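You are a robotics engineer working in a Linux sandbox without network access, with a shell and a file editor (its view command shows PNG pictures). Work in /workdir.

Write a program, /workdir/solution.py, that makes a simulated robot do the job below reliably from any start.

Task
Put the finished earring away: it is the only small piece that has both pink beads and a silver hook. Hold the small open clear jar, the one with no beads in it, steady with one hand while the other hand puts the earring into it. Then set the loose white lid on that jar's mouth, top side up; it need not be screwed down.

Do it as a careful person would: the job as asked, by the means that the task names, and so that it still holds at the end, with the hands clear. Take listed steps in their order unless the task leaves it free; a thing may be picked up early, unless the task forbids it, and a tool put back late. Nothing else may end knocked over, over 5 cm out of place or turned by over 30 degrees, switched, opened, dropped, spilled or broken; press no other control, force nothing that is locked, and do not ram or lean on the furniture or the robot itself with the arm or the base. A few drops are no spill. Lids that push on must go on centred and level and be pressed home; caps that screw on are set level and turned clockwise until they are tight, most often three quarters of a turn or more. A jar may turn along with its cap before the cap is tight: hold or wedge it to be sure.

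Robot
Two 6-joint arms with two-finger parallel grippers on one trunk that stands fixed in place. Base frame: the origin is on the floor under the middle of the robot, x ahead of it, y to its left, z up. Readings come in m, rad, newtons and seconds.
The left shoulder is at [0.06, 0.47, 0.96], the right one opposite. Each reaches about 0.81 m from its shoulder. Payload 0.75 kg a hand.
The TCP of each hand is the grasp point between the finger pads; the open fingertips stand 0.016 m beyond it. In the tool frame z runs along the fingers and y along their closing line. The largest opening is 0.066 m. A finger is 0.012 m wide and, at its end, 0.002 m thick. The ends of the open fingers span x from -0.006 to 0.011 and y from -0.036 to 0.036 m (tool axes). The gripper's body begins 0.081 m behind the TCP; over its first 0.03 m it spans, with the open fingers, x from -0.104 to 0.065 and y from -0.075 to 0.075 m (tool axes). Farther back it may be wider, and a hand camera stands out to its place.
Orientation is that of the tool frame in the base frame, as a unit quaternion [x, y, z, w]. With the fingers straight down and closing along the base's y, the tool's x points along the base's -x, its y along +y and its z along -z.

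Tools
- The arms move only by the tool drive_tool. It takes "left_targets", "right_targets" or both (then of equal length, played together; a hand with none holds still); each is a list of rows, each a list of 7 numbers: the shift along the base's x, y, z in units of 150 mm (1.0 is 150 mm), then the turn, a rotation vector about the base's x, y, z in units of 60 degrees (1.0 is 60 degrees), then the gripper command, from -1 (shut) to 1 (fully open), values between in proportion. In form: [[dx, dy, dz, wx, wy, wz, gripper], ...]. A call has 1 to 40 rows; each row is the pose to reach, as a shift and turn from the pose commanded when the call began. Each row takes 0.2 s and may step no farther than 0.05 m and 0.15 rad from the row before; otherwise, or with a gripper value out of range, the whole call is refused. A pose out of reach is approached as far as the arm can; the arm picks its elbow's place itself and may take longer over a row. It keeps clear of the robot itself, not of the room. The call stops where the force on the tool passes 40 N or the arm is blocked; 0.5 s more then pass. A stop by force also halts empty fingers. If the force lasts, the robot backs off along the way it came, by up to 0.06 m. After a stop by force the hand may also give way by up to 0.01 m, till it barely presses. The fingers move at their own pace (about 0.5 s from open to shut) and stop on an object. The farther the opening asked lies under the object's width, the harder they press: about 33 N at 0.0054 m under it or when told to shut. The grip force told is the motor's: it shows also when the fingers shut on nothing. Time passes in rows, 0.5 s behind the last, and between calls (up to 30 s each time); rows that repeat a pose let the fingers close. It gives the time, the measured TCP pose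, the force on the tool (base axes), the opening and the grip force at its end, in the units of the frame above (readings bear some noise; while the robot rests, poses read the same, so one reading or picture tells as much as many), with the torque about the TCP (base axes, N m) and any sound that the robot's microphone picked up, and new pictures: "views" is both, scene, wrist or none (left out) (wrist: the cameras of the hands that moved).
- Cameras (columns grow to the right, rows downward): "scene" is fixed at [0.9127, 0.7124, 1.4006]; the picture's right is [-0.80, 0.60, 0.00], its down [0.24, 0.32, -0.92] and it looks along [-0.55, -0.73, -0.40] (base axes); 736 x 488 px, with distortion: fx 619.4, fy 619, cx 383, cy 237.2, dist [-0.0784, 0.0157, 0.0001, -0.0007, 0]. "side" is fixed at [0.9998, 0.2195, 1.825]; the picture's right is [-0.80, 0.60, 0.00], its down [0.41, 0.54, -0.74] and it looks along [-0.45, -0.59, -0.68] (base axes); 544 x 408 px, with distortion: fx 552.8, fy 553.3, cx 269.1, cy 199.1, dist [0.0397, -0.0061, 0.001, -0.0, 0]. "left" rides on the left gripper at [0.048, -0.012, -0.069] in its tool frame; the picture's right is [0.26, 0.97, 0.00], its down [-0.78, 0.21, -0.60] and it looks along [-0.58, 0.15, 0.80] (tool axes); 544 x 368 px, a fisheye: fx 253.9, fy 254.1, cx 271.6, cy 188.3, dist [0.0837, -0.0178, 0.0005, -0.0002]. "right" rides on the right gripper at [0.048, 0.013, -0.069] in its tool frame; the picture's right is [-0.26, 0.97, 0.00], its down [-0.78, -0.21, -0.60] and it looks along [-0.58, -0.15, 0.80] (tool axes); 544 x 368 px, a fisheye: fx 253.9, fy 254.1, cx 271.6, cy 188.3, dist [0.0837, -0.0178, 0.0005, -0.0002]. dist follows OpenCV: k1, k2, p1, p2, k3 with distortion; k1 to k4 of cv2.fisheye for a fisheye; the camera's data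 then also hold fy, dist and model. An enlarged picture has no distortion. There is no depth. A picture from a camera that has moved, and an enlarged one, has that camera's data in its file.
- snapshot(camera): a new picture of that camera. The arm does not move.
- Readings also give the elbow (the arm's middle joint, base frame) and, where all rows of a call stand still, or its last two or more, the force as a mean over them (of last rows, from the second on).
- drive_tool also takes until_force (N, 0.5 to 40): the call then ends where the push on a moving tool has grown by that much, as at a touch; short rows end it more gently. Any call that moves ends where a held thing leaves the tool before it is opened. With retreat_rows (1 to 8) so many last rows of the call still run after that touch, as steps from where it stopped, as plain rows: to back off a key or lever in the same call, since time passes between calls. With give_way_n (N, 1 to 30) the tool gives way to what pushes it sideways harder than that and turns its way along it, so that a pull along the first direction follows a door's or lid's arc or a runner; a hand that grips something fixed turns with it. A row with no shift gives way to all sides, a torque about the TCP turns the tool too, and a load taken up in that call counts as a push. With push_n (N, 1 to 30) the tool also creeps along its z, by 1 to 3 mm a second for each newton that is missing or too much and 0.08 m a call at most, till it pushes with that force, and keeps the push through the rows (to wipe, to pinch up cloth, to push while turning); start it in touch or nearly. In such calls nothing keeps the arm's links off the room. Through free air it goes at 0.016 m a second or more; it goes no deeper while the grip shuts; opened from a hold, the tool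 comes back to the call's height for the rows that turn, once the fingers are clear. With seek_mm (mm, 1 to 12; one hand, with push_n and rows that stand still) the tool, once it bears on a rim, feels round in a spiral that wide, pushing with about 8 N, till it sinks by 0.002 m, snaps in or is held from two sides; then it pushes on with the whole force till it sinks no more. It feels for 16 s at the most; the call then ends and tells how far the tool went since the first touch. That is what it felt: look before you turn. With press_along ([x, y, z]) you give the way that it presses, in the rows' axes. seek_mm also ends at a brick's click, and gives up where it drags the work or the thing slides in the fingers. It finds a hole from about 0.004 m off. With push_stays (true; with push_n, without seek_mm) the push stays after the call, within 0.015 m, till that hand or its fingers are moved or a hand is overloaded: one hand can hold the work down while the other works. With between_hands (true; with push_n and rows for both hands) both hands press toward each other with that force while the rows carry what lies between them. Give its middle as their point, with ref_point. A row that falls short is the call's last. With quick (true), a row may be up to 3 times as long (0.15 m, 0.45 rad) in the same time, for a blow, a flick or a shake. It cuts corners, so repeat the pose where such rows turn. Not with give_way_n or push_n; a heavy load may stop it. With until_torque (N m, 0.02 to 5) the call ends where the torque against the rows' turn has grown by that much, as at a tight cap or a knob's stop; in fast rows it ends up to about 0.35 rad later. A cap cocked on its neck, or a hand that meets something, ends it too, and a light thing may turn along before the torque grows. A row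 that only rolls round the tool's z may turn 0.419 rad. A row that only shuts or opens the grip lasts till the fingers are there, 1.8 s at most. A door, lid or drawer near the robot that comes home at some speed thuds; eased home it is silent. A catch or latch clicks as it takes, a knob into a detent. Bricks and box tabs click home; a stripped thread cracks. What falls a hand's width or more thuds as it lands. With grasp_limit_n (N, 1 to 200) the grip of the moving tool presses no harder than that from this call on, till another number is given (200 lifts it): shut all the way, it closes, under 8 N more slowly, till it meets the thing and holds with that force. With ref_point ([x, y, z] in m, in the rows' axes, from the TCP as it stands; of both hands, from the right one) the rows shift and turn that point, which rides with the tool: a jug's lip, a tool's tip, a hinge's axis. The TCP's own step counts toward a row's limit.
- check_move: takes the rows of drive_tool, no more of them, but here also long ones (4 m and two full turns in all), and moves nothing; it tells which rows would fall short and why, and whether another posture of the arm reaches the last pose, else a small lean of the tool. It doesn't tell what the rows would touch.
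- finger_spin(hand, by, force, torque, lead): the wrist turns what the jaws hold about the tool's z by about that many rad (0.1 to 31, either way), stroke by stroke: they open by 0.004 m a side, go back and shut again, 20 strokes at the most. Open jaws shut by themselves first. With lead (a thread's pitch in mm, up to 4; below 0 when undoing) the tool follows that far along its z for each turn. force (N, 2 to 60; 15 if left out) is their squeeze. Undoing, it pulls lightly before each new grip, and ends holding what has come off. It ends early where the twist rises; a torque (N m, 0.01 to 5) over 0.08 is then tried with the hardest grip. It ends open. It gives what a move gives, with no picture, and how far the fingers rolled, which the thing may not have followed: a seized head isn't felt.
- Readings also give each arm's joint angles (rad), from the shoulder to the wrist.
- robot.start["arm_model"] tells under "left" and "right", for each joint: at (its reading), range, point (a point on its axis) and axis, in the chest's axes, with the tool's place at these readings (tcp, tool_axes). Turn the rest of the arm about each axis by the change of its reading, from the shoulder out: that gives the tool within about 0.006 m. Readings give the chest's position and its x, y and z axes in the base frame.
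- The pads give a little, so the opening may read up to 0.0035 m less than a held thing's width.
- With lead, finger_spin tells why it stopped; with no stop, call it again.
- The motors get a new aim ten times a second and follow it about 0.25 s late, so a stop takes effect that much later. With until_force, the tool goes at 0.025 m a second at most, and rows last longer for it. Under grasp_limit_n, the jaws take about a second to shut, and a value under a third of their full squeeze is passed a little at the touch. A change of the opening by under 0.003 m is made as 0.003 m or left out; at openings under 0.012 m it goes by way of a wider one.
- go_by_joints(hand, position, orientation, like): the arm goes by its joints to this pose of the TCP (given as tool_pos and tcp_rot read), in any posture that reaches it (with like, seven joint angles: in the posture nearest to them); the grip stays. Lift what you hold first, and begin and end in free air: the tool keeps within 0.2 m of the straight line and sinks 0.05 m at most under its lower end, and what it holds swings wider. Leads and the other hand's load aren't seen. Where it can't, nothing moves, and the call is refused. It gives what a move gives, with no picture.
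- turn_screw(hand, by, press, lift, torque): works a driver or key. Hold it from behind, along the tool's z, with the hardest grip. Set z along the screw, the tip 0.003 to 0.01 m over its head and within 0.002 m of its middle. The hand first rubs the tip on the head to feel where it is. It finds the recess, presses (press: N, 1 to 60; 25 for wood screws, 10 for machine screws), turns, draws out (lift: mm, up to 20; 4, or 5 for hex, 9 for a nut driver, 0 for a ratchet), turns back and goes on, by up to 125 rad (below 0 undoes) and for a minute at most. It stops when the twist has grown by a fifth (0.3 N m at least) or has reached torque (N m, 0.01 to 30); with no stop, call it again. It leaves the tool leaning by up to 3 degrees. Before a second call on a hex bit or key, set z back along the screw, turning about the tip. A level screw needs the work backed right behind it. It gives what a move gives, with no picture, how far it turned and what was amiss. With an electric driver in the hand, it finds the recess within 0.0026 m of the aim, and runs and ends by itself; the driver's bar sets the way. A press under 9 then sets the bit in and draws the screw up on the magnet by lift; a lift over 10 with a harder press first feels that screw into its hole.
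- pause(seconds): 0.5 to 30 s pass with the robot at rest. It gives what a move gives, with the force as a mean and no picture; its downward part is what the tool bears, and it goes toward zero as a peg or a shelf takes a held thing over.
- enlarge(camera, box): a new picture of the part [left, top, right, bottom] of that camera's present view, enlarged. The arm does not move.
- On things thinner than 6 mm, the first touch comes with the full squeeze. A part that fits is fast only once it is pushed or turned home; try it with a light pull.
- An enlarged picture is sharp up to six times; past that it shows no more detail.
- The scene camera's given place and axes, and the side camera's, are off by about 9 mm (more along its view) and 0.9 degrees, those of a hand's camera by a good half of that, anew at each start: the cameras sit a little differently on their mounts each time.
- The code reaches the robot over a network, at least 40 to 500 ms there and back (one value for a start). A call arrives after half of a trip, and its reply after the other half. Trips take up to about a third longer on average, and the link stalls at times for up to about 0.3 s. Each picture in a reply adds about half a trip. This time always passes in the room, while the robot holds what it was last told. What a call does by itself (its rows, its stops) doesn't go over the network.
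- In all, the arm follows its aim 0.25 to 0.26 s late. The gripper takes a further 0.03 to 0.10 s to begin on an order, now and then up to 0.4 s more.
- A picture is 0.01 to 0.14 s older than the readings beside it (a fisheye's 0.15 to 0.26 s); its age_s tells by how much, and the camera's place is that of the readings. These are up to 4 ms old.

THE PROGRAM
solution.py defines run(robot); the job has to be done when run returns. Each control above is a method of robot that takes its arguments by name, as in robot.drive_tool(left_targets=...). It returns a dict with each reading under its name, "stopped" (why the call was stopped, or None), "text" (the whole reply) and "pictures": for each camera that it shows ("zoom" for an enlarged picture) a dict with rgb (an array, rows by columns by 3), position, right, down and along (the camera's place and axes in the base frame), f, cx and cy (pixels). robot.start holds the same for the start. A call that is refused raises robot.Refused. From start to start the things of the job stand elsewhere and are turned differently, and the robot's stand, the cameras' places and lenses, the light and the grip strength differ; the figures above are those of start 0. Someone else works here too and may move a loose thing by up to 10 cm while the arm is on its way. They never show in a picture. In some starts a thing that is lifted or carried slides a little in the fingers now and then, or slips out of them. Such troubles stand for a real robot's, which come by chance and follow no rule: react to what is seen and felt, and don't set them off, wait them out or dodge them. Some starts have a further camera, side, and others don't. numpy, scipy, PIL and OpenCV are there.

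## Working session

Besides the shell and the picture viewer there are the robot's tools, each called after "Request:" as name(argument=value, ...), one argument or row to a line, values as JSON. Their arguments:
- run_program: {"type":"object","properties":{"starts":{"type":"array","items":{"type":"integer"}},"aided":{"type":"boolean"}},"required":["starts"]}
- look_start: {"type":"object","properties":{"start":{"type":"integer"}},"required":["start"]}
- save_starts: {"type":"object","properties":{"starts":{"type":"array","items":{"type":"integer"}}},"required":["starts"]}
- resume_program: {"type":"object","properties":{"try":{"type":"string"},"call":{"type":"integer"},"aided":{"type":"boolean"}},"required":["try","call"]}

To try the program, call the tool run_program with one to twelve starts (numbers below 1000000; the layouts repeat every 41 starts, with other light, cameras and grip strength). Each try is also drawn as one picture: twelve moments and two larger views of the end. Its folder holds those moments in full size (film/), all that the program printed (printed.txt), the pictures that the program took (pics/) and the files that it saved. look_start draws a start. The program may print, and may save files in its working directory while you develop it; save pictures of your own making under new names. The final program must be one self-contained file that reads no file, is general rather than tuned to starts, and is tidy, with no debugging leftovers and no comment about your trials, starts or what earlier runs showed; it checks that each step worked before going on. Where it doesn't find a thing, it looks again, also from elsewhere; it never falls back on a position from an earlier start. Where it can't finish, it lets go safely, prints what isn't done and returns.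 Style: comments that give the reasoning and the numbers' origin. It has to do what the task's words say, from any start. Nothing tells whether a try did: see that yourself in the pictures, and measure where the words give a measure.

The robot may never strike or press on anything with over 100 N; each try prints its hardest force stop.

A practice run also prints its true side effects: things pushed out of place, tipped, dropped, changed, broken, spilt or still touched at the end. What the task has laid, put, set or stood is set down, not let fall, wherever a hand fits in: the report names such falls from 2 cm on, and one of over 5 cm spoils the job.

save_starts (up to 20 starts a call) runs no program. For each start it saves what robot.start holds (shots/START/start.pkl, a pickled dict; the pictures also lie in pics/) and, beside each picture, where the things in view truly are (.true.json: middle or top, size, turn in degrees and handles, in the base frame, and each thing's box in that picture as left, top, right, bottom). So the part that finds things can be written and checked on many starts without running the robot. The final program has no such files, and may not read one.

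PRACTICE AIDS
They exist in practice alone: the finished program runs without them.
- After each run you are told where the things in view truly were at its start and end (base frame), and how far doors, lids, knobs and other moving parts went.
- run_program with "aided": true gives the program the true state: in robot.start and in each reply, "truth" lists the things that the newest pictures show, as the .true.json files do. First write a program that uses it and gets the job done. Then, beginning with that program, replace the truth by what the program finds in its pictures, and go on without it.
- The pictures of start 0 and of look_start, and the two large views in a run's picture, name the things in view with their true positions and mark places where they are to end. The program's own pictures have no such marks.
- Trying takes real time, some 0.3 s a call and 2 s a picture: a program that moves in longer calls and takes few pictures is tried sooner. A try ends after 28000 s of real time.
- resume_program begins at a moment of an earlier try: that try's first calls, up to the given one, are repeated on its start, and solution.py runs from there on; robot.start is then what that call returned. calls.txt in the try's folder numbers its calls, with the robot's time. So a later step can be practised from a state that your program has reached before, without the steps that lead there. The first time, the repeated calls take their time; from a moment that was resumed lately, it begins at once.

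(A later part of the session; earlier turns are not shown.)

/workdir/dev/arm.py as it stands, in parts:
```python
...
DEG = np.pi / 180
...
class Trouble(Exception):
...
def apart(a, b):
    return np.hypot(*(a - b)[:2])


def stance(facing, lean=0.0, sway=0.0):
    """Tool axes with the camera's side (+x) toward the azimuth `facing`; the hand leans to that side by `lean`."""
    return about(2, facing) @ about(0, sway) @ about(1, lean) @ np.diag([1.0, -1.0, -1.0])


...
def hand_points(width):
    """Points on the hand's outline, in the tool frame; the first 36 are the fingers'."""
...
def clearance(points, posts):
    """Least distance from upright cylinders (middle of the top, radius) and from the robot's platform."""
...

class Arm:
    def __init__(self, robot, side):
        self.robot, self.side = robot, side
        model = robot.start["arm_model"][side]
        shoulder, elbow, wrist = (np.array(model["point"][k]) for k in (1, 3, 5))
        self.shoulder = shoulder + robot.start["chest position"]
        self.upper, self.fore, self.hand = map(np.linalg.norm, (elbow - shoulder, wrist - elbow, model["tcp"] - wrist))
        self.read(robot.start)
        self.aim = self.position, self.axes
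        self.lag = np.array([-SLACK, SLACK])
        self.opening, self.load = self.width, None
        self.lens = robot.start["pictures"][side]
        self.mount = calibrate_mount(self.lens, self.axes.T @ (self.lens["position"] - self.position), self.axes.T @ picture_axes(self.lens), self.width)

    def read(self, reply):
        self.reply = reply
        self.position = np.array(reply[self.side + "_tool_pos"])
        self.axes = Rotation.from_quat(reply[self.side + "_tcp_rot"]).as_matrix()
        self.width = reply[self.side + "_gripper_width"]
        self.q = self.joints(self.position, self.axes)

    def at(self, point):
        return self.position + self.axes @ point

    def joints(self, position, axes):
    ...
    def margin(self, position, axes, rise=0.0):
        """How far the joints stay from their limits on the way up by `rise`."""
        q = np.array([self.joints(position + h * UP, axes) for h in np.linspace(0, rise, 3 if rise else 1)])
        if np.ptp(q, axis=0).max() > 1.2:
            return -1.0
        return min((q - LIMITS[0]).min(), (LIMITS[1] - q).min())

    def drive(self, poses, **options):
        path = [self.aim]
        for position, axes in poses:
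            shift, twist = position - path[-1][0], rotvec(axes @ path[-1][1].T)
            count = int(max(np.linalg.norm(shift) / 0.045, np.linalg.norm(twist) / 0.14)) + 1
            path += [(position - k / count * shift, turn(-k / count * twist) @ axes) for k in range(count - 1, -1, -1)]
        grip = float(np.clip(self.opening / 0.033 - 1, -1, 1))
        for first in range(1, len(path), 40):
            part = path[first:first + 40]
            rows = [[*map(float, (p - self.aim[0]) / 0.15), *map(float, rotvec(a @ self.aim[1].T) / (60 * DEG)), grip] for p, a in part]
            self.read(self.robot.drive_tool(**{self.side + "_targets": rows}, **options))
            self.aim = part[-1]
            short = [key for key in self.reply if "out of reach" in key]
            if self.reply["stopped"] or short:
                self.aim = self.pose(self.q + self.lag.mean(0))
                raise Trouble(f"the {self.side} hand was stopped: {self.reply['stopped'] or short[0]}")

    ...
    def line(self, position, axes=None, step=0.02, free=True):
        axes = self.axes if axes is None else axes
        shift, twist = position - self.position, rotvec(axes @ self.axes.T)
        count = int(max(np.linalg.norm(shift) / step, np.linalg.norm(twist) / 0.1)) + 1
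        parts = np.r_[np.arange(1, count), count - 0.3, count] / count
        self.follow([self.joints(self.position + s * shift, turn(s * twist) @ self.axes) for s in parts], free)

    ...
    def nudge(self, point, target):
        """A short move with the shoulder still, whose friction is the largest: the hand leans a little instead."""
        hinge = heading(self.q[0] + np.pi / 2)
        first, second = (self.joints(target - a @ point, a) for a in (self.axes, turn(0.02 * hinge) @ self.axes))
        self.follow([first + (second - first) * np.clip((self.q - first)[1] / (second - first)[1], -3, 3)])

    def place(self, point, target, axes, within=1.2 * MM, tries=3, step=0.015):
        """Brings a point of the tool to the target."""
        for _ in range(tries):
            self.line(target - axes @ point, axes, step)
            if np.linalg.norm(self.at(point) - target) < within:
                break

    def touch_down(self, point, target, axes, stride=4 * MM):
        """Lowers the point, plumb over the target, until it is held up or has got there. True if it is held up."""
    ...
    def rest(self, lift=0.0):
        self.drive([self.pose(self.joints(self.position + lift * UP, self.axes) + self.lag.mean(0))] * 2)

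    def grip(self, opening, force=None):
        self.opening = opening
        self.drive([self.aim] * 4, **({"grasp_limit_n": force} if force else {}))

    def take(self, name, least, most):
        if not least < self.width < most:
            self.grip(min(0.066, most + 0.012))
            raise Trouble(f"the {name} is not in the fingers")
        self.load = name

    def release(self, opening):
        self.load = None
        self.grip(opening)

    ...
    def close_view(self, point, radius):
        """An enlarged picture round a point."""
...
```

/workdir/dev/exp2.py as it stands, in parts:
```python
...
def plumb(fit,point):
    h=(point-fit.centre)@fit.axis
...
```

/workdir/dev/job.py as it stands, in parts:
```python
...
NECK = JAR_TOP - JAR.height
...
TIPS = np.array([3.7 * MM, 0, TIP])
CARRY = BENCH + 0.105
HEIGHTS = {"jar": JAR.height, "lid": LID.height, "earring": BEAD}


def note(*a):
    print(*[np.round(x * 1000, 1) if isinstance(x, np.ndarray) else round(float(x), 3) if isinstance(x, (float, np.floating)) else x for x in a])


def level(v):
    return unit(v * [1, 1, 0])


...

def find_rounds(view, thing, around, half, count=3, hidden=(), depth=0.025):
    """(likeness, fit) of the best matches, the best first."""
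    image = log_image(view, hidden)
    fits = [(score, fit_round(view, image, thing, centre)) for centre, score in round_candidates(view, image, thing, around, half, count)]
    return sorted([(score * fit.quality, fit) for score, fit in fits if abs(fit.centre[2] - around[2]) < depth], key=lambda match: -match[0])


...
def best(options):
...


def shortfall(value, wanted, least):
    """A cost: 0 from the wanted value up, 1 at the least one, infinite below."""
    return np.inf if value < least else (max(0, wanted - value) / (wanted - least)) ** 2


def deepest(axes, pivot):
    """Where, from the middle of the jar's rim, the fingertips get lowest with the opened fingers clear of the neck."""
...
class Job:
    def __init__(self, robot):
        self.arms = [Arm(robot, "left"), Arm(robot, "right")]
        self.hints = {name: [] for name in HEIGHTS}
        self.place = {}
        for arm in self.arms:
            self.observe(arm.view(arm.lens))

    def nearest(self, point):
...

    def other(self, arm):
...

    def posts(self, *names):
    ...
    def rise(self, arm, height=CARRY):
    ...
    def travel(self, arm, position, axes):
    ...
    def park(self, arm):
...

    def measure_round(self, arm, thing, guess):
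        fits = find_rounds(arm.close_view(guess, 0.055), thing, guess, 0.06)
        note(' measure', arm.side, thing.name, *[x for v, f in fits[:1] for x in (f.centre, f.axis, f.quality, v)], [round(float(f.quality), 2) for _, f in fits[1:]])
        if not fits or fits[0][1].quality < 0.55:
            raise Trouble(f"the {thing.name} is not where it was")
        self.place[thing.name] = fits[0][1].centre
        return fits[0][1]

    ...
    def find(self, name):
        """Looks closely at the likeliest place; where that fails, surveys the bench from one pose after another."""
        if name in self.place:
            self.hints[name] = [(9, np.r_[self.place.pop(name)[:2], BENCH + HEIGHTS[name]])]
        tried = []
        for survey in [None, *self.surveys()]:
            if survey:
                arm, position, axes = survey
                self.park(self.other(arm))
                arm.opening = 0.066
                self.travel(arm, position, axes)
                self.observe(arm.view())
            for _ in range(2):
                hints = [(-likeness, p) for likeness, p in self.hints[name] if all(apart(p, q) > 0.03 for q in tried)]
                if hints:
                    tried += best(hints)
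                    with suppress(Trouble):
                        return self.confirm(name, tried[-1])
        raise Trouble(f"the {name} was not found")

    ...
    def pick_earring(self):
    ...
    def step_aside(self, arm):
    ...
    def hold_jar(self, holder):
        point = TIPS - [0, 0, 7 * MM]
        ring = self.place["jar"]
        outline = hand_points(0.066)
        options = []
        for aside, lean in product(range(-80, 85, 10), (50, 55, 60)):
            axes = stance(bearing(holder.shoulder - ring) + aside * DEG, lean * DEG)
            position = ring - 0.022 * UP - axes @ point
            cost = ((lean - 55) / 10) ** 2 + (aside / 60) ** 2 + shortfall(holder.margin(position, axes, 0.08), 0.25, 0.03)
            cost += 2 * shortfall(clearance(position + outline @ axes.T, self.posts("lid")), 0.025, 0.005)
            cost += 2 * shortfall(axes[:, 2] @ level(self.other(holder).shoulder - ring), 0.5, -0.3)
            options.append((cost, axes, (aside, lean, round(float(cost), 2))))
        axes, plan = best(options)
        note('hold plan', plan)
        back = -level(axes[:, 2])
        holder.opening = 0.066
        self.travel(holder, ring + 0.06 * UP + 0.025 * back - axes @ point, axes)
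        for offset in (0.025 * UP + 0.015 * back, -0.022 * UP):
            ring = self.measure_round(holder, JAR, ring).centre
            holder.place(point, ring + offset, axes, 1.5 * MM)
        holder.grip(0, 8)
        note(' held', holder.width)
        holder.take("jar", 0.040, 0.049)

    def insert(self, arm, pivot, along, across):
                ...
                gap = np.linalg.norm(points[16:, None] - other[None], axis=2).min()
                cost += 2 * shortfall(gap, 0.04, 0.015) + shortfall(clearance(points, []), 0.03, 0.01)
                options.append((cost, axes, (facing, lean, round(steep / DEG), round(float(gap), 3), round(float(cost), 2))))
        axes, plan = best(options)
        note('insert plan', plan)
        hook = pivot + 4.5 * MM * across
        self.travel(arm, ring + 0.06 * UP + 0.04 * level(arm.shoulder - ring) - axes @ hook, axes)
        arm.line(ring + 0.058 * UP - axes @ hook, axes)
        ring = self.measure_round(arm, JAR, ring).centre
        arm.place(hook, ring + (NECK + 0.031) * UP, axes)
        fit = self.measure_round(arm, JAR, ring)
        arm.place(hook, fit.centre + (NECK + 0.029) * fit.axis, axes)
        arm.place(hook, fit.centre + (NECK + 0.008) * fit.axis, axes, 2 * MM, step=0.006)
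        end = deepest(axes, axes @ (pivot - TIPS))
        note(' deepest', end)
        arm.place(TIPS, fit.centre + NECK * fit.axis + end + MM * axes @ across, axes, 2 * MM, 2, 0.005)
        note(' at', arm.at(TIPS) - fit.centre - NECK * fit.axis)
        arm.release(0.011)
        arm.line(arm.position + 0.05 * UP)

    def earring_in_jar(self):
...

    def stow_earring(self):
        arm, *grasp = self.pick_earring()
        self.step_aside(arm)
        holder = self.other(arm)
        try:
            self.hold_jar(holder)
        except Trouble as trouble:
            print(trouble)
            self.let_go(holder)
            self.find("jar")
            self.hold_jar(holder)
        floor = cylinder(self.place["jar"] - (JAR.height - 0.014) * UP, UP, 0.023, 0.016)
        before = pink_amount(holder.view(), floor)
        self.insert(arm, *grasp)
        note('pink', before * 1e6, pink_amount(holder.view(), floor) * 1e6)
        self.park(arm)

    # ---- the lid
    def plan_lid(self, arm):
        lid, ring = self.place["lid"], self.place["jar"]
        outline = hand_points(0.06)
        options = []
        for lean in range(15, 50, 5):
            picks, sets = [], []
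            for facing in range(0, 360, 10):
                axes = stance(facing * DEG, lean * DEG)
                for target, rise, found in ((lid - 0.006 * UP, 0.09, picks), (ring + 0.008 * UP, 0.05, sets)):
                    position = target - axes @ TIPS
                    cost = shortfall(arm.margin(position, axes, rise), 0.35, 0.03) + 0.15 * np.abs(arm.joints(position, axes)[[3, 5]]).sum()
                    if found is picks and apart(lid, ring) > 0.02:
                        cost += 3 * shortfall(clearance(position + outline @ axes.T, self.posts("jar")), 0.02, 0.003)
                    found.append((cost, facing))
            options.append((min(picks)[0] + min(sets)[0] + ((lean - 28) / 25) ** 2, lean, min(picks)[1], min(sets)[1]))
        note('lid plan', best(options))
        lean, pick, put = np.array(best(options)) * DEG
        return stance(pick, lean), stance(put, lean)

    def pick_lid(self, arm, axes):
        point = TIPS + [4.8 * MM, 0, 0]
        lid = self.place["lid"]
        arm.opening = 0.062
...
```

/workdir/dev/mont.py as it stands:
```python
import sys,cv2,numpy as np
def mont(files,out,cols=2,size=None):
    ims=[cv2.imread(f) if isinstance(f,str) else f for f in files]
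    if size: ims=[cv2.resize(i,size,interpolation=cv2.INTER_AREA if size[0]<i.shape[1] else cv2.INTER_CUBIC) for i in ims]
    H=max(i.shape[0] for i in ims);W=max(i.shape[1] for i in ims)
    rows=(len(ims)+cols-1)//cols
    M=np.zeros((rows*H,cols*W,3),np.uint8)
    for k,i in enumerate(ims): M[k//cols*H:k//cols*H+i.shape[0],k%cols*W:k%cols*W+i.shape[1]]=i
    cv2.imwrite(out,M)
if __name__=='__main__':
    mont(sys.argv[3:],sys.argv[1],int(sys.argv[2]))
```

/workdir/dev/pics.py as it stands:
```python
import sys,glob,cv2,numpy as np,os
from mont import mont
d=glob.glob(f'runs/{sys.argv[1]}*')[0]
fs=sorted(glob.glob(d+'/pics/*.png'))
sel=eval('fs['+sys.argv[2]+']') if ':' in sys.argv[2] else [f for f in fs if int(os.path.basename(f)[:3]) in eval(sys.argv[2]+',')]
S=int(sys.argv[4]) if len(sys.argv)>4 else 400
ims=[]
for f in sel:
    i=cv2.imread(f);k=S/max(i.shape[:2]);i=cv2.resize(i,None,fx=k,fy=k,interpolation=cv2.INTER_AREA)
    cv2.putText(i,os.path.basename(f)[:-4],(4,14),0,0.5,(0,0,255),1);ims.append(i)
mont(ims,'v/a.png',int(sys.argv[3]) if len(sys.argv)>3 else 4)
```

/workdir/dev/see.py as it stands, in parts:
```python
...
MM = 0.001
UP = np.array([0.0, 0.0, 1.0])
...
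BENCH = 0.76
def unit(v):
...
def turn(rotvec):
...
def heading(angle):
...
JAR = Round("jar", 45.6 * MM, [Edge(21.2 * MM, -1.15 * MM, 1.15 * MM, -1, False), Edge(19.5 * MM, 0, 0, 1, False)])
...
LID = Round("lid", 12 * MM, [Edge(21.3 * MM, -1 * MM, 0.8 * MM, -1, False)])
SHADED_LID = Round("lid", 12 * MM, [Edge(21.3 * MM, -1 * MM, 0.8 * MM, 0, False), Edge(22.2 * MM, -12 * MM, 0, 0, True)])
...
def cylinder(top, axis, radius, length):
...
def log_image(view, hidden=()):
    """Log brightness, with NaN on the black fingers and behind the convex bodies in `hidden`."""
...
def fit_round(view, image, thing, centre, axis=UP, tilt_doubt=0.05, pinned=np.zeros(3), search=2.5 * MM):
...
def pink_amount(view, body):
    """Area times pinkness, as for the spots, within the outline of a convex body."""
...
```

```bash
cd /workdir && cp dev/job.py dev/job_v1.py && python - <<'EOF'
import re
s=open('dev/job.py').read()

s=s.replace('''def find_rounds(view''','''def plumb(fit, point):
    """The middle of an upright round thing, as a hand with this point has to go to it."""
    return point + turn(np.cross(fit.axis, UP)) @ (fit.centre - point)


def find_rounds(view''',1)

s=s.replace('''            self.hints[name] = [(9, np.r_[self.place.pop(name)[:2], BENCH + HEIGHTS[name]])]''','''            self.hints[name] = [(9, self.place.pop(name))]''')

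s=s.replace('''            ring = self.measure_round(holder, JAR, ring).centre
            holder.place''','''            ring = plumb(self.measure_round(holder, JAR, ring), holder.at(point))
            holder.place''')

old=s[s.index("        ring = self.measure_round(arm, JAR, ring).centre\n        arm.place(hook"):s.index("        arm.release(0.011)")]
new='''        for height in (0.031, 0.029):
            ring = plumb(self.measure_round(arm, JAR, ring), arm.at(hook))
            arm.place(hook, ring + (NECK + height) * UP, axes)
        arm.place(hook, ring + (NECK + 0.008) * UP, axes, 2 * MM, step=0.006)
        end = deepest(axes, axes @ (pivot - TIPS))
        note(' deepest', end)
        arm.place(TIPS, ring + NECK * UP + end + MM * axes @ across, axes, 2 * MM, 2, 0.005)
        note(' at', arm.at(TIPS) - ring - NECK * UP)
'''
s=s.replace(old,new)

old=s[s.index("    def stow_earring(self):"):]
new='''    def stow_earring(self):
        self.find("jar")
        arm, *grasp = self.pick_earring()
        self.step_aside(arm)
        holder = self.other(arm)
        try:
            self.hold_jar(holder)
        except Trouble as trouble:
            print(f"{trouble}: looking for the jar again")
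            self.let_go(holder)
            self.find("jar")
            self.hold_jar(holder)
        floor = cylinder(self.place["jar"] - (JAR.height - 0.014) * UP, UP, 0.023, 0.016)
        before = pink_amount(holder.view(), floor)
        self.insert(arm, *grasp)
        self.park(arm)
        gain = pink_amount(holder.view(), floor) - before
        note('pink', before * 1e6, gain * 1e6)
        self.let_go(holder)
        if gain < 1.5e-6 and not self.earring_in_jar():
            raise Trouble("the earring is not seen in the jar")

    # ---- the lid
    def plan_lid(self, arm):
        lid, ring = self.place["lid"], self.place["jar"]
        outline = hand_points(0.06)
        options = []
        for lean in range(15, 50, 5):
            picks, sets = [], []
            for facing in range(0, 360, 10):
                axes = stance(facing * DEG, lean * DEG)
                position = lid - 0.006 * UP - axes @ TIPS
                gap = clearance(position + outline @ axes.T, self.posts("jar") if apart(lid, ring) > 0.02 else [])
                picks.append((arm.strain(position, axes, 0.09) + 3 * shortfall(gap, 0.02, 0.003), axes, facing))
                for way in (1, -1):
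                    low = way * np.cross(UP, level(ring - arm.shoulder))
                    tilted = turn(TILT * np.cross(UP, low)) @ axes
                    sets.append((arm.strain(ring + 0.012 * UP - tilted @ TIPS, tilted, 0.07), tilted, way, facing))
            pick, put = (min(found, key=lambda option: option[0]) for found in (picks, sets))
            options.append((pick[0] + put[0] + ((lean - 25) / 20) ** 2, pick[1], *put[1:3], (lean, pick[2], put[2:], round(float(pick[0]), 2), round(float(put[0]), 2))))
        note('lid plan', best(options)[3])
        return best(options)[:3]

    def pick_lid(self, arm, axes):
        point = TIPS + [4.8 * MM, 0, 0]
        lid = self.place["lid"]
        arm.opening = 0.062
        self.travel(arm, np.r_[lid[:2], max(CARRY, lid[2] + 0.06)] - axes @ point, axes)
        arm.line(lid + 0.055 * UP - axes @ point, axes)
        for height in (0.025, -0.009):
            fit = self.measure_round(arm, LID, lid)
            lid = plumb(fit, arm.at(point)) if lid[2] < BENCH + 0.04 else fit.centre
            arm.place(point, lid + height * UP - 0.002 * level(axes[:, 0]), axes)
        top, axis = arm.axes.T @ (lid - arm.position) * [1, 0, 1], unit(arm.axes.T @ fit.axis * [1, 0, 1])
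        arm.grip(0, 12)
        note(' lid width', arm.width, top, axis)
        arm.take("lid", 0.040, 0.049)
        self.rise(arm, max(CARRY, lid[2] + 0.04))
        return top, axis

    def lid_in_hand(self, arm, view, top, axis):
        image = log_image(view)
        fits = [fit_round(view, image, SHADED_LID, arm.at(top + shift), arm.axes @ axis, 0.1, arm.axes[:, 1])
                for shift in np.array([[0, 0, 0], [4, 0, 0], [-4, 0, 0], [0, 0, 4], [0, 0, -4]]) * MM]
        fit = max(fits, key=lambda fit: fit.quality)
        note(' in hand', arm.axes.T @ (fit.centre - arm.position), arm.axes.T @ fit.axis, [round(float(f.quality), 2) for f in fits])
        if fit.quality < 0.4:
            raise Trouble("the lid has shifted in the fingers")
        return arm.axes.T @ (fit.centre - arm.position), arm.axes.T @ fit.axis

    def set_lid(self, arm, axes, way, top, axis):
        ring = self.place["jar"]
        self.travel(arm, ring + 0.09 * UP - axes @ top, axes)
        for height in (0.075, 0.06):
            arm.place(top, ring + height * UP, axes, 2 * MM)
            view = arm.close_view((ring + arm.at(top)) / 2, 0.065)
            top, axis = self.lid_in_hand(arm, view, top, axis)
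            fit = self.measure_round(arm, JAR, ring, view, [cylinder(arm.at(top + MM * axis), arm.axes @ axis, 23.5 * MM, 14 * MM)])
            ring, low = plumb(fit, arm.at(top)), way * heading(arm.q[0] + np.pi / 2)
            twist = np.cross(arm.axes @ axis, unit(fit.axis + np.tan(TILT) * low))
            note(' ring', ring, 'twist', twist / DEG / 1000)
            axes = turn(twist) @ arm.axes if height > 0.07 else axes
        start = ring + NECK * UP + LID.height * unit(UP + np.tan(TILT) * low) + 5 * MM * low
        arm.place(top, start + 5 * MM * UP, axes, 2 * MM)
        for slide, sink in ((0, 0), (4, 0), (8, 1), (12, 2)):
            arm.nudge(top, start - slide * MM * low - sink * MM * UP)
            note(' slid', np.array([low, np.cross(UP, low), UP]) @ (arm.at(top) - start))
        self.place["jar"], self.place["lid"] = ring - 7 * MM * low, arm.at(top)
        arm.release(0.06)
        arm.line(arm.position + 0.04 * UP)
        lid = self.measure_round(arm, LID, self.place["lid"])
        height, tilt = plumb(fit._replace(centre=lid.centre), arm.at(top))[2] - ring[2], np.arccos(lid.axis @ fit.axis)
        note(' seated', height * 1000, tilt / DEG)
        return height < 0.0215 and tilt < 6 * DEG

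    def close_jar(self):
        self.find("lid")
        arm = self.nearest(self.place["lid"])
        pick, put, way = self.plan_lid(arm)
        grasp = self.pick_lid(arm, pick)
        try:
            seated = self.set_lid(arm, put, way, *grasp)
        except Missing as trouble:
            if not arm.load:
                raise
            print(f"{trouble}: looking for it again")
            self.find("jar")
            self.park(self.other(arm))
            seated = self.set_lid(arm, put, way, *grasp)
        if not seated:
            raise Trouble("the lid sits askew")

    def let_go(self, arm):
        arm.rest()
        if arm.load == "jar":
            arm.release(0.066)
            arm.line(arm.position + 0.07 * UP - 0.02 * level(arm.axes[:, 2]))
        elif arm.load and arm.width > 2 * MM:
            position, axes = arm.origins[arm.load]
            self.travel(arm, position + 0.1 * UP, axes)
            arm.line(position + 0.012 * UP, axes)
            arm.touch_down(np.zeros(3), position - 0.012 * UP, axes)
            arm.release(arm.width + 0.014)
        arm.load = None
        self.rise(arm)

    def attempt(self, step):
        for _ in range(4):
            try:
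                step()
                return True
            except self.troubles as trouble:
                print(f"{trouble}: letting go")
                for arm in sorted(self.arms, key=lambda arm: arm.load == "jar"):
                    with suppress(*self.troubles):
                        self.let_go(arm)
        return False


def run(robot):
    job = Job(robot)
    with suppress(*job.troubles):
        job.find("lid")
    if not job.attempt(job.stow_earring):
        print("Not done: the earring is not in the jar, and the lid is not on.")
    elif not job.attempt(job.close_jar):
        print("Not done: the earring is in the jar, but the lid is not seated on it.")
    for arm in job.arms:
        with suppress(*job.troubles):
            job.park(arm)
'''
s=s.replace(old,new)
s=s.replace('''CARRY = BENCH + 0.105
''','''CARRY = BENCH + 0.105
TILT = 14 * DEG
''')
s=s.replace('''    def measure_round(self, arm, thing, guess):
        fits = find_rounds(arm.close_view(guess, 0.055), thing, guess, 0.06)''','''    def measure_round(self, arm, thing, guess, view=None, hidden=()):
        fits = find_rounds(view or arm.close_view(guess, 0.055), thing, guess, 0.06, hidden=hidden)''')
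s=s.replace('''quality < 0.55:
            raise Trouble(f"the {thing.name} is not where it was")''','''quality < 0.48:
            raise Missing(f"the {thing.name} is not where it was")''')
s=s.replace('''        self.place = {}
''','''        self.place = {}
        self.troubles = Trouble, robot.Refused
''')
s=s.replace('''def note(*a):''','''class Missing(Trouble):
    pass


def note(*a):''')
open('dev/job.py','w').write(s)

s=open('dev/arm.py').read()
s=s.replace('''    def drive(self, poses''','''    def strain(self, position, axes, rise):
        """A cost of the pose: for joints near their limits, and a little for a twisted wrist."""
        return shortfall(self.margin(position, axes, rise), 0.35, 0.03) + 0.15 * np.abs(self.joints(position, axes)[[3, 5]]).sum()

    def drive(self, poses''')
s=s.replace('''class Arm:''','''def shortfall(value, wanted, least):
    """A cost: 0 from the wanted value up, 1 at the least one, infinite below."""
    return np.inf if value < least else (max(0, wanted - value) / (wanted - least)) ** 2


class Arm:''')
s=s.replace('''        self.opening, self.load = self.width, None
''','''        self.opening, self.load, self.origins = self.width, None, {}
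''')
s=s.replace('''        self.load = name
''','''        self.load = name
        self.origins.setdefault(name, (self.position, self.axes))
''')
open('dev/arm.py','w').write(s)
s=open('dev/job.py').read()
s=s.replace('''def shortfall(value, wanted, least):
    """A cost: 0 from the wanted value up, 1 at the least one, infinite below."""
    return np.inf if value < least else (max(0, wanted - value) / (wanted - least)) ** 2


''','')
open('dev/job.py','w').write(s)
EOF
cp dev/wrapper.py solution.py; python -c "
import sys; sys.path.insert(0,'dev'); import job"; cat dev/summ.py
```

```text
import pickle,json,numpy as np,os
for i in sorted(int(x) for x in os.listdir('shots')):
    s=pickle.load(open(f'shots/{i}/start.pkl','rb'))
    th={}
    for c in s['pictures']:
        for t in json.load(open(f'shots/{i}/pics/000_{c}.true.json'))['things']:
            th.setdefault(t['name'],t)
    g=lambda n:(th[n]['centre'][:2] if n in th else None)
    print(i,'side' in s['pictures'],'jar',g('spare bead jar'),'lid',g('jar lid'),'ear',g('bead earring'),'drop',g('bead drop'),'pl',g('round-nose pliers'),'cam',s['pictures']['scene']['position'].round(2), th['jar lid']['foot_top_z'])
```

Request:
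run_program(
  starts=[2,22],
)

```text
start 2: the program ran to its end; ended at 187 s after 100 calls; force stops 0; side effects: none; picture: runs/032_start2/film.png
truly, at the start (base frame, m): spare bead jar middle [0.467, -0.026, 0.789], turned -57.0 degrees; jar lid middle [0.43, 0.17, 0.766], turned -90.0 degrees; bead drop middle [0.521, -0.184, 0.763], turned to -60.6 degrees (shut -125.0, open 125.0); round-nose pliers handle middle [0.532, -0.055, 0.766], turned to -0.0 degrees (shut 0.0, open 15.0); round-nose pliers middle [0.557, -0.052, 0.766], turned -90.0 degrees; ear hook middle [0.593, 0.205, 0.761], turned -35.0 degrees; ear hook middle [0.605, 0.126, 0.761], turned -29.0 degrees; sorting dish middle [0.6, -0.2, 0.772], turned -90.0 degrees; ear hook middle [0.621, 0.1, 0.761], turned -5.0 degrees; bead link middle [0.622, 0.113, 0.763], turned 66.0 degrees; ear hook middle [0.62, 0.095, 0.761], turned -92.0 degrees; ear hook middle [0.633, 0.187, 0.761], turned -151.0 degrees; ear hook middle [0.637, 0.191, 0.761], turned -1.0 degrees; sorting dish middle [0.58, 0.38, 0.772], turned -90.0 degrees; bead link middle [0.678, 0.159, 0.763], turned 145.0 degrees; bead link middle [0.681, 0.145, 0.763], turned 101.0 degrees
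truly, at the end (base frame, m): spare bead jar middle [0.476, -0.023, 0.789], turned -57.0 degrees; bead earring middle [0.47, -0.027, 0.765], turned 108.0 degrees; jar lid middle [0.476, -0.023, 0.818], turned -151.0 degrees; sorting dish middle [0.58, 0.38, 0.772], turned -90.0 degrees; sponge middle [0.58, -0.48, 0.776]; kitchen scale tare button middle [0.524, 0.615, 0.779], slid to -0.0 (shut 0.0, open 0.002); brass bangle middle [0.62, -0.37, 0.762], turned -90.0 degrees; sorting dish middle [0.6, -0.2, 0.772], turned -90.0 degrees; ear hook middle [0.593, 0.205, 0.761], turned -35.0 degrees; sorting dish middle [0.66, 0.47, 0.772], turned -90.0 degrees; water jug middle [0.63, -0.625, 0.832], turned -70.0 degrees; steel bangle middle [0.65, -0.285, 0.762], turned -90.0 degrees
truly, parts that move: bead drop turns from -125 (shut) to 125 (open) degrees: -60.6 at the start, -125 to 59.4 on the way, -125 at the end; round-nose pliers handle turns from 0 (shut) to 15 (open) degrees: -0 at the start, -0 to -0 on the way, -0 at the end; kitchen scale tare button slides from 0 (shut) to 2 (open) mm: -0 at the start, -0 to -0 on the way, -0 at the end; flat-nose pliers handle turns from 0 (shut) to 24 (open) degrees: -0 at the start, -0 to -0 on the way, -0 at the end; hook eye turns from 0 (shut) to 70 (open) degrees: -0 at the start, -0 to -0 on the way, -0 at the end; hook eye turns from 0 (shut) to 70 (open) degrees: -0 at the start, -0 to -0 on the way, -0 at the end; hook eye turns from 0 (shut) to 70 (open) degrees: -0 at the start, -0 to -0 on the way, -0 at the end
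observe lid 0.495 [ 644.7 -279.3  772. ] 0.316 [ 599.8 -202.2  772. ]
 observe earring 0.6 [ 522.6 -191.6  763. ] 0.286 [610.3 103.8 763. ] 0.193 [661.  148.4 763. ] 0.287 [673.3 246.7 763. ]
 measure right jar [464.5 -32.5 809.1] [ 42.9  14.1 999. ] 0.928 0.422 []
 observe jar 0.406 [459.7 -29.3 805.6]
 observe lid 0.673 [ 614.9 -365.3  772. ]
 observe earring 0.798 [ 517.1 -188.7  763. ]
 measure earring [ 517.5 -188.3  763. ] 0.939 0.009 -2.854 -1
pick plan (0, 10, 0, 0, 0.15)
 measure earring [ 518.3 -187.1  763. ] 0.952 0.007 -2.854 -1
 measure earring [ 520.5 -186.4  763. ] 0.955 0.015 -2.854 -1
 measure earring [ 521.5 -186.3  763. ] 0.954 0.017 -2.859 -1
 measure earring [ 520.8 -185.8  765.7] 0.954 0.015 -2.848 -1
 floor [ 523.5 -184.5  762.7] [2.9 0.5 3. ]
 measure earring [ 520.4 -185.7  765.9] 0.956 0.015 -2.851 -1
 floor [ 519.7 -186.4  762.9] [-0.9 -0.4  3. ]
 width 0.005
hold plan (-30, 55, 0.25)
 measure left jar [468.2 -25.6 806.6] [-18.1  -4.4 999.8] 0.879 0.371 [0.45, 0.4]
 measure left jar [467.5 -24.9 805.9] [-14.   -7.5 999.9] 0.812 0.358 [0.38, 0.31]
 held 0.045
insert plan (280, 35, 45, 0.031, 1.63)
 measure right jar [466.3 -30.7 816.3] [ 38.5 -85.  995.6] 0.495 0.212 [0.54, 0.22]
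 measure right jar [466.3 -27.7 810.2] [ 18.3   9.7 999.8] 0.952 0.466 [0.41, 0.26]
 deepest [-1.4  7.9 -5. ]
 at [-0.7  8.5 -4.1]
pink 0.0 4.402
 observe jar
 observe lid 0.884 [431.5 166.  772. ] 0.257 [578.2 368.  772. ]
 observe earring 0.352 [626.1 105.5 763. ] 0.259 [683.7 151.9 763. ] 0.684 [701.2 259.8 763. ]
 measure left lid [431.5 166.6 775.4] [ -1.   20.1 999.8] 0.978 0.725 [0.28]
lid plan (25, 180, (-1, 120), 0.3, 0.04)
 measure left lid [425.  165.2 774.7] [-170.5  -19.1  985.2] 0.771 0.506 [0.23, 0.19]
 measure left lid [425.4 165.  774.1] [-46.3  -1.8 998.9] 0.733 0.408 [0.35, 0.29]
 lid width 0.044 [ 6.1 -0.   6.9] [-379.5    0.  -925.2]
 in hand [ 5.5 -0.   8.5] [-424.2    0.4 -905.6] [0.74, 0.42, 0.38, 0.73, 0.73]
 measure left jar [467.1 -29.1 809. ] [ 12.4   5.2 999.9] 0.862 0.348 [0.26]
 ring [468.  -28.7 809. ] twist [-1.  -0.  -0.2]
 in hand [ 5.5 -0.   8.3] [-432.8    0.7 -901.5] [0.82, 0.5, 0.5, 0.8, 0.82]
 measure left jar [467.2 -29.  808.5] [ 12.9   6.8 999.9] 0.849 0.308 [0.36, 0.3]
 ring [468.  -28.6 808.5] twist [-0.5 -0.4 -0.1]
 slid [ 0.5 -1.2 -1.3]
 slid [-3.4  1.8  2.3]
 slid [-6.5 -0.8 -2.6]
 slid [-11.9   0.1  -1.3]
 measure left lid [473.6 -25.5 827.4] [ -9.   13.6 999.9] 0.696 0.365 [0.39, 0.3]
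 seated 18.941 1.316

start 22: the program ran to its end; ended at 222 s after 113 calls; force stops 0; side effects: none; picture: runs/032_start22/film.png
truly, at the start (base frame, m): spare bead jar middle [0.475, -0.089, 0.789], turned 51.0 degrees; bead earring middle [0.406, -0.151, 0.761], turned -164.0 degrees; jar lid middle [0.43, 0.17, 0.766], turned -90.0 degrees; bead drop middle [0.4, -0.136, 0.763], turned to -60.6 degrees (shut -125.0, open 125.0); round-nose pliers handle middle [0.532, -0.055, 0.766], turned to -0.0 degrees (shut 0.0, open 15.0); round-nose pliers middle [0.557, -0.052, 0.766], turned -90.0 degrees; sorting dish middle [0.6, -0.2, 0.772], turned -90.0 degrees
truly, at the end (base frame, m): spare bead jar middle [0.481, -0.089, 0.789], turned 50.0 degrees; bead earring middle [0.474, -0.096, 0.767], turned 80.0 degrees; jar lid middle [0.538, -0.197, 0.782], turned 11.0 degrees; sponge middle [0.58, -0.48, 0.776]; sorting dish middle [0.58, 0.38, 0.772], turned -90.0 degrees; brass bangle middle [0.62, -0.37, 0.762], turned -90.0 degrees; sorting dish middle [0.6, -0.2, 0.772], turned -90.0 degrees; bead drop middle [0.465, -0.086, 0.772], turned to -37.1 degrees (shut -125.0, open 125.0); water jug middle [0.63, -0.625, 0.832], turned -70.0 degrees; steel bangle middle [0.65, -0.285, 0.762], turned -90.0 degrees; sorting dish middle [0.66, 0.47, 0.772], turned -90.0 degrees
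truly, parts that move: bead drop turns from -125 (shut) to 125 (open) degrees: -60.6 at the start, -65.2 to -15.7 on the way, -37.1 at the end; round-nose pliers handle turns from 0 (shut) to 15 (open) degrees: -0 at the start, -0 to -0 on the way, -0 at the end; flat-nose pliers handle turns from 0 (shut) to 24 (open) degrees: -0 at the start, -0 to -0 on the way, -0 at the end; cleaner time key slides from 0 (shut) to 2 (open) mm: -0 at the start, -0 to -0 on the way, -0 at the end
7)
 measure left jar [473.8 -84.4 818.9] [  -3.6 -125.7  992.1] 0.376 0.122 [0.37, 0.27]
the jar is not where it was: looking for the jar again
 observe jar 0.306 [474.9 -62.1 805.6] 0.12 [ 541.4 -142.5  805.6] 0.113 [ 551.2 -141.7  805.6]
 observe lid 0.53 [ 557.1 -271.7  772. ] 0.328 [ 595.4 -220.   772. ]
 observe earring
 measure left jar [481.4 -67.3 792.7] [ -21.6 -131.3  991.1] 0.927 0.393 [0.23, 0.31]
hold plan (-20, 55, 0.3)
 measure left jar [456.5 -99.7 796.5] [-46.8 -46.2 997.8] 0.903 0.358 [0.38, 0.2]
 measure left jar [ 461.1 -105.7  800.9] [-49.8 -38.2 998. ] 0.751 0.19 [0.76, 0.26]
 held 0.045
insert plan (290, 35, 40, 0.03, 1.71)
 measure right jar [475.6 -88.4 813.6] [-17.3 -38.  999.1] 0.892 0.362 [0.5, 0.25]
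 measure right jar [476.3 -88.6 812.9] [-13.2 -35.2 999.3] 0.923 0.297 [0.28, 0.26]
 deepest [-2.7  7.5 -5. ]
 at [-1.8  6.7 -6. ]
pink 0.0 6.723
 observe jar 0.106 [680.4 446.6 805.6] 0.105 [438.9 -28.1 805.6]
 observe lid 0.754 [430.  196.1 772. ]
 observe earring 0.661 [427.7 -37.2 763. ] 0.464 [601.  124.9 763. ] 0.399 [661.4 161.7 763. ] 0.839 [697.2 311.7 763. ]
 measure left lid [429.8 196.8 773.2] [-14.8  21.8 999.7] 0.922 0.654 [0.25, 0.16]
lid plan (35, 50, (-1, 120), 0.43, 0.21)
 measure left lid [420.4 178.1 767.8] [  4.2 -41.7 999.1] 0.944 0.717 [0.47, 0.38]
 measure left lid [423.5 174.2 768.3] [  2.7 -36.6 999.3] 0.967 0.638 [0.49, 0.28]
 lid width 0.044 [5.4 0.  7.2] [-596.6    0.  -802.5]
 in hand [4.9 0.  5.5] [-599.7    0.8 -800.2] [0.68, 0.35, 0.69, 0.53, 0.69]
 measure left jar [485.8 -73.4 799. ] [ -29.1 -140.1  989.7] 0.93 0.336 [0.25, 0.23]
 ring [483.2 -86.2 797.5] twist [ 5.6 -3.   0.5]
 in hand [ 5.7 -0.   4.4] [-604.4    2.8 -796.6] [0.66, 0.38, 0.57, 0.64, 0.61]
 measure left jar [489.  -81.5 794.7] [ 39.9 -74.9 996.4] 0.55 0.2 [0.38, 0.39]
 ring [491.4 -86.1 795. ] twist [-4.1  3.2 -0. ]
 slid [-0.4  1.4  8.6]
 slid [-5.4  2.2  8.6]
 slid [-5.2  2.1  5.9]
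 slid [-6.4  3.2  5.1]
 measure left lid [ 507.8 -101.1  823. ] [ 34.8 -76.7 996.4] 0.443 0.183 [0.41, 0.35]
the lid is not where it was: letting go
the left hand cannot reach [-0.9658928   0.17546499  0.06763674  0.27905754  1.15237845  0.13669833]: letting go
the left hand cannot reach [-0.96243592  0.19691792  0.11008108  0.28278192  1.1346141   0.133937  ]: letting go
the left hand cannot reach [-0.96097586  0.20242127  0.11871871  0.28550839  1.13999781  0.13301734]: letting go
Not done: the earring is in the jar, but the lid is not seated on it.
```

```bash
cd /workdir; cat runs/032_start22/printed.txt | head -60; ls runs/032_start22/pics | tail -22; python dev/pics.py 032_start22 -16: 4 400
```

```text
 observe jar
 observe lid 0.757 [468.3 204.6 772. ]
 observe earring 0.753 [398. -96. 763.]
 observe jar 0.113 [459.6 -74.1 805.6]
 observe lid
 observe earring 0.834 [ 386.6 -123.4  763. ]
 observe jar 0.204 [444.7 -23.  805.6] 0.091 [675.5 443.2 805.6]
 observe lid 0.551 [427.  197.8 772. ] 0.252 [605.5 397.8 772. ]
 observe earring 0.919 [374.3 -58.8 763. ] 0.496 [599.5 128.2 763. ] 0.485 [658.  164.8 763. ]
 observe jar
 observe lid 0.694 [429.  195.3 772. ]
 observe earring 0.803 [370.6 -60.9 763. ] 0.447 [599.8 124.8 763. ] 0.465 [659.7 161.5 763. ]
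 measure left lid [428.9 196.  773.5] [-22.   28.9 999.3] 0.933 0.669 [0.21, 0.22]
 observe jar 0.536 [475.2 -86.2 805.6]
 observe lid 0.452 [ 637.5 -256.   772. ] 0.262 [ 591.4 -182.6  772. ]
 observe earring 0.28 [615.4 125.4 763. ] 0.382 [670.4 176.1 763. ] 0.706 [653.9 290.6 763. ]
 observe jar 0.532 [472.5 -86.6 805.6] 0.095 [ 570.6 -177.6  805.6]
 observe lid 0.583 [ 640.3 -263.1  772. ] 0.563 [ 614.8 -341.3  772. ] 0.316 [413.3 187.1 772. ]
 observe earring 0.329 [613.  127.9 763. ] 0.286 [668.5 179.5 763. ]
 measure right jar [471.6 -87.3 810.7] [ 39.2 -21.1 999. ] 0.906 0.496 [0.19, 0.15]
 observe jar 0.284 [473.2 -84.1 805.6]
 observe lid 0.453 [ 624.4 -253.   772. ]
 observe earring 0.789 [ 398.2 -133.2  763. ] 0.257 [613.4 126.7 763. ] 0.266 [668.1 175.5 763. ]
 observe jar 0.405 [472.2 -83.9 805.6]
 observe lid 0.618 [ 601.  -339.4  772. ] 0.398 [ 627.9 -263.3  772. ]
 observe earring 0.903 [ 395.8 -133.2  763. ] 0.258 [615.9 132.5 763. ] 0.337 [669.6 179.3 763. ]
 measure earring [ 396.  -132.5  763. ] 0.938 0.005 4.447 -1
pick plan (0, 5, 0, 0, 0.25)
 measure earring [ 394.9 -132.6  763. ] 0.945 0.008 4.434 -1
 measure earring [ 397.1 -134.8  763. ] 0.948 0.01 4.425 -1
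 measure earring [ 398.  -135.5  763. ] 0.941 0.028 4.418 -1
 measure earring [ 397.6 -136.6  765.8] 0.966 0.033 4.415 -1
 floor [ 399.6 -133.1  762.8] [ 3.9 -0.8  3. ]
 measure earring [ 397.2 -136.5  765.9] 0.969 0.036 4.414 -1
 floor [ 397.2 -136.5  762.9] [0. 0. 3.]
 width 0.005
hold plan (-20, 55, 0.27)
 measure left jar [473.8 -84.4 818.9] [  -3.6 -125.7  992.1] 0.376 0.122 [0.37, 0.27]
the jar is not where it was: looking for the jar again
 observe jar 0.306 [474.9 -62.1 805.6] 0.12 [ 541.4 -142.5  805.6] 0.113 [ 551.2 -141.7  805.6]
 observe lid 0.53 [ 557.1 -271.7  772. ] 0.328 [ 595.4 -220.   772. ]
 observe earring
 measure left jar [481.4 -67.3 792.7] [ -21.6 -131.3  991.1] 0.927 0.393 [0.23, 0.31]
hold plan (-20, 55, 0.3)
 measure left jar [456.5 -99.7 796.5] [-46.8 -46.2 997.8] 0.903 0.358 [0.38, 0.2]
 measure left jar [ 461.1 -105.7  800.9] [-49.8 -38.2 998. ] 0.751 0.19 [0.76, 0.26]
 held 0.045
insert plan (290, 35, 40, 0.03, 1.71)
 measure right jar [475.6 -88.4 813.6] [-17.3 -38.  999.1] 0.892 0.362 [0.5, 0.25]
 measure right jar [476.3 -88.6 812.9] [-13.2 -35.2 999.3] 0.923 0.297 [0.28, 0.26]
 deepest [-2.7  7.5 -5. ]
 at [-1.8  6.7 -6. ]
pink 0.0 6.723
 observe jar 0.106 [680.4 446.6 805.6] 0.105 [438.9 -28.1 805.6]
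 observe lid 0.754 [430.  196.1 772. ]
 observe earring 0.661 [427.7 -37.2 763. ] 0.464 [601.  124.9 763. ] 0.399 [661.4 161.7 763. ] 0.839 [697.2 311.7 763. ]
 measure left lid [429.8 196.8 773.2] [-14.8  21.8 999.7] 0.922 0.654 [0.25, 0.16]
lid plan (35, 50, (-1, 120), 0.43, 0.21)
 measure left lid [420.4 178.1 767.8] [  4.2 -41.7 999.1] 0.944 0.717 [0.47, 0.38]
 measure left lid [423.5 174.2 768.3] [  2.7 -36.6 999.3] 0.967 0.638 [0.49, 0.28]
072_left.json
072_left.png
076_zoom.json
076_zoom.png
080_zoom.json
080_zoom.png
090_left.json
090_left.png
097_left.json
097_left.png
098_zoom.json
098_zoom.png
102_zoom.json
102_zoom.png
104_zoom.json
104_zoom.png
115_zoom.json
115_zoom.png
117_zoom.json
117_zoom.png
129_zoom.json
129_zoom.png
```

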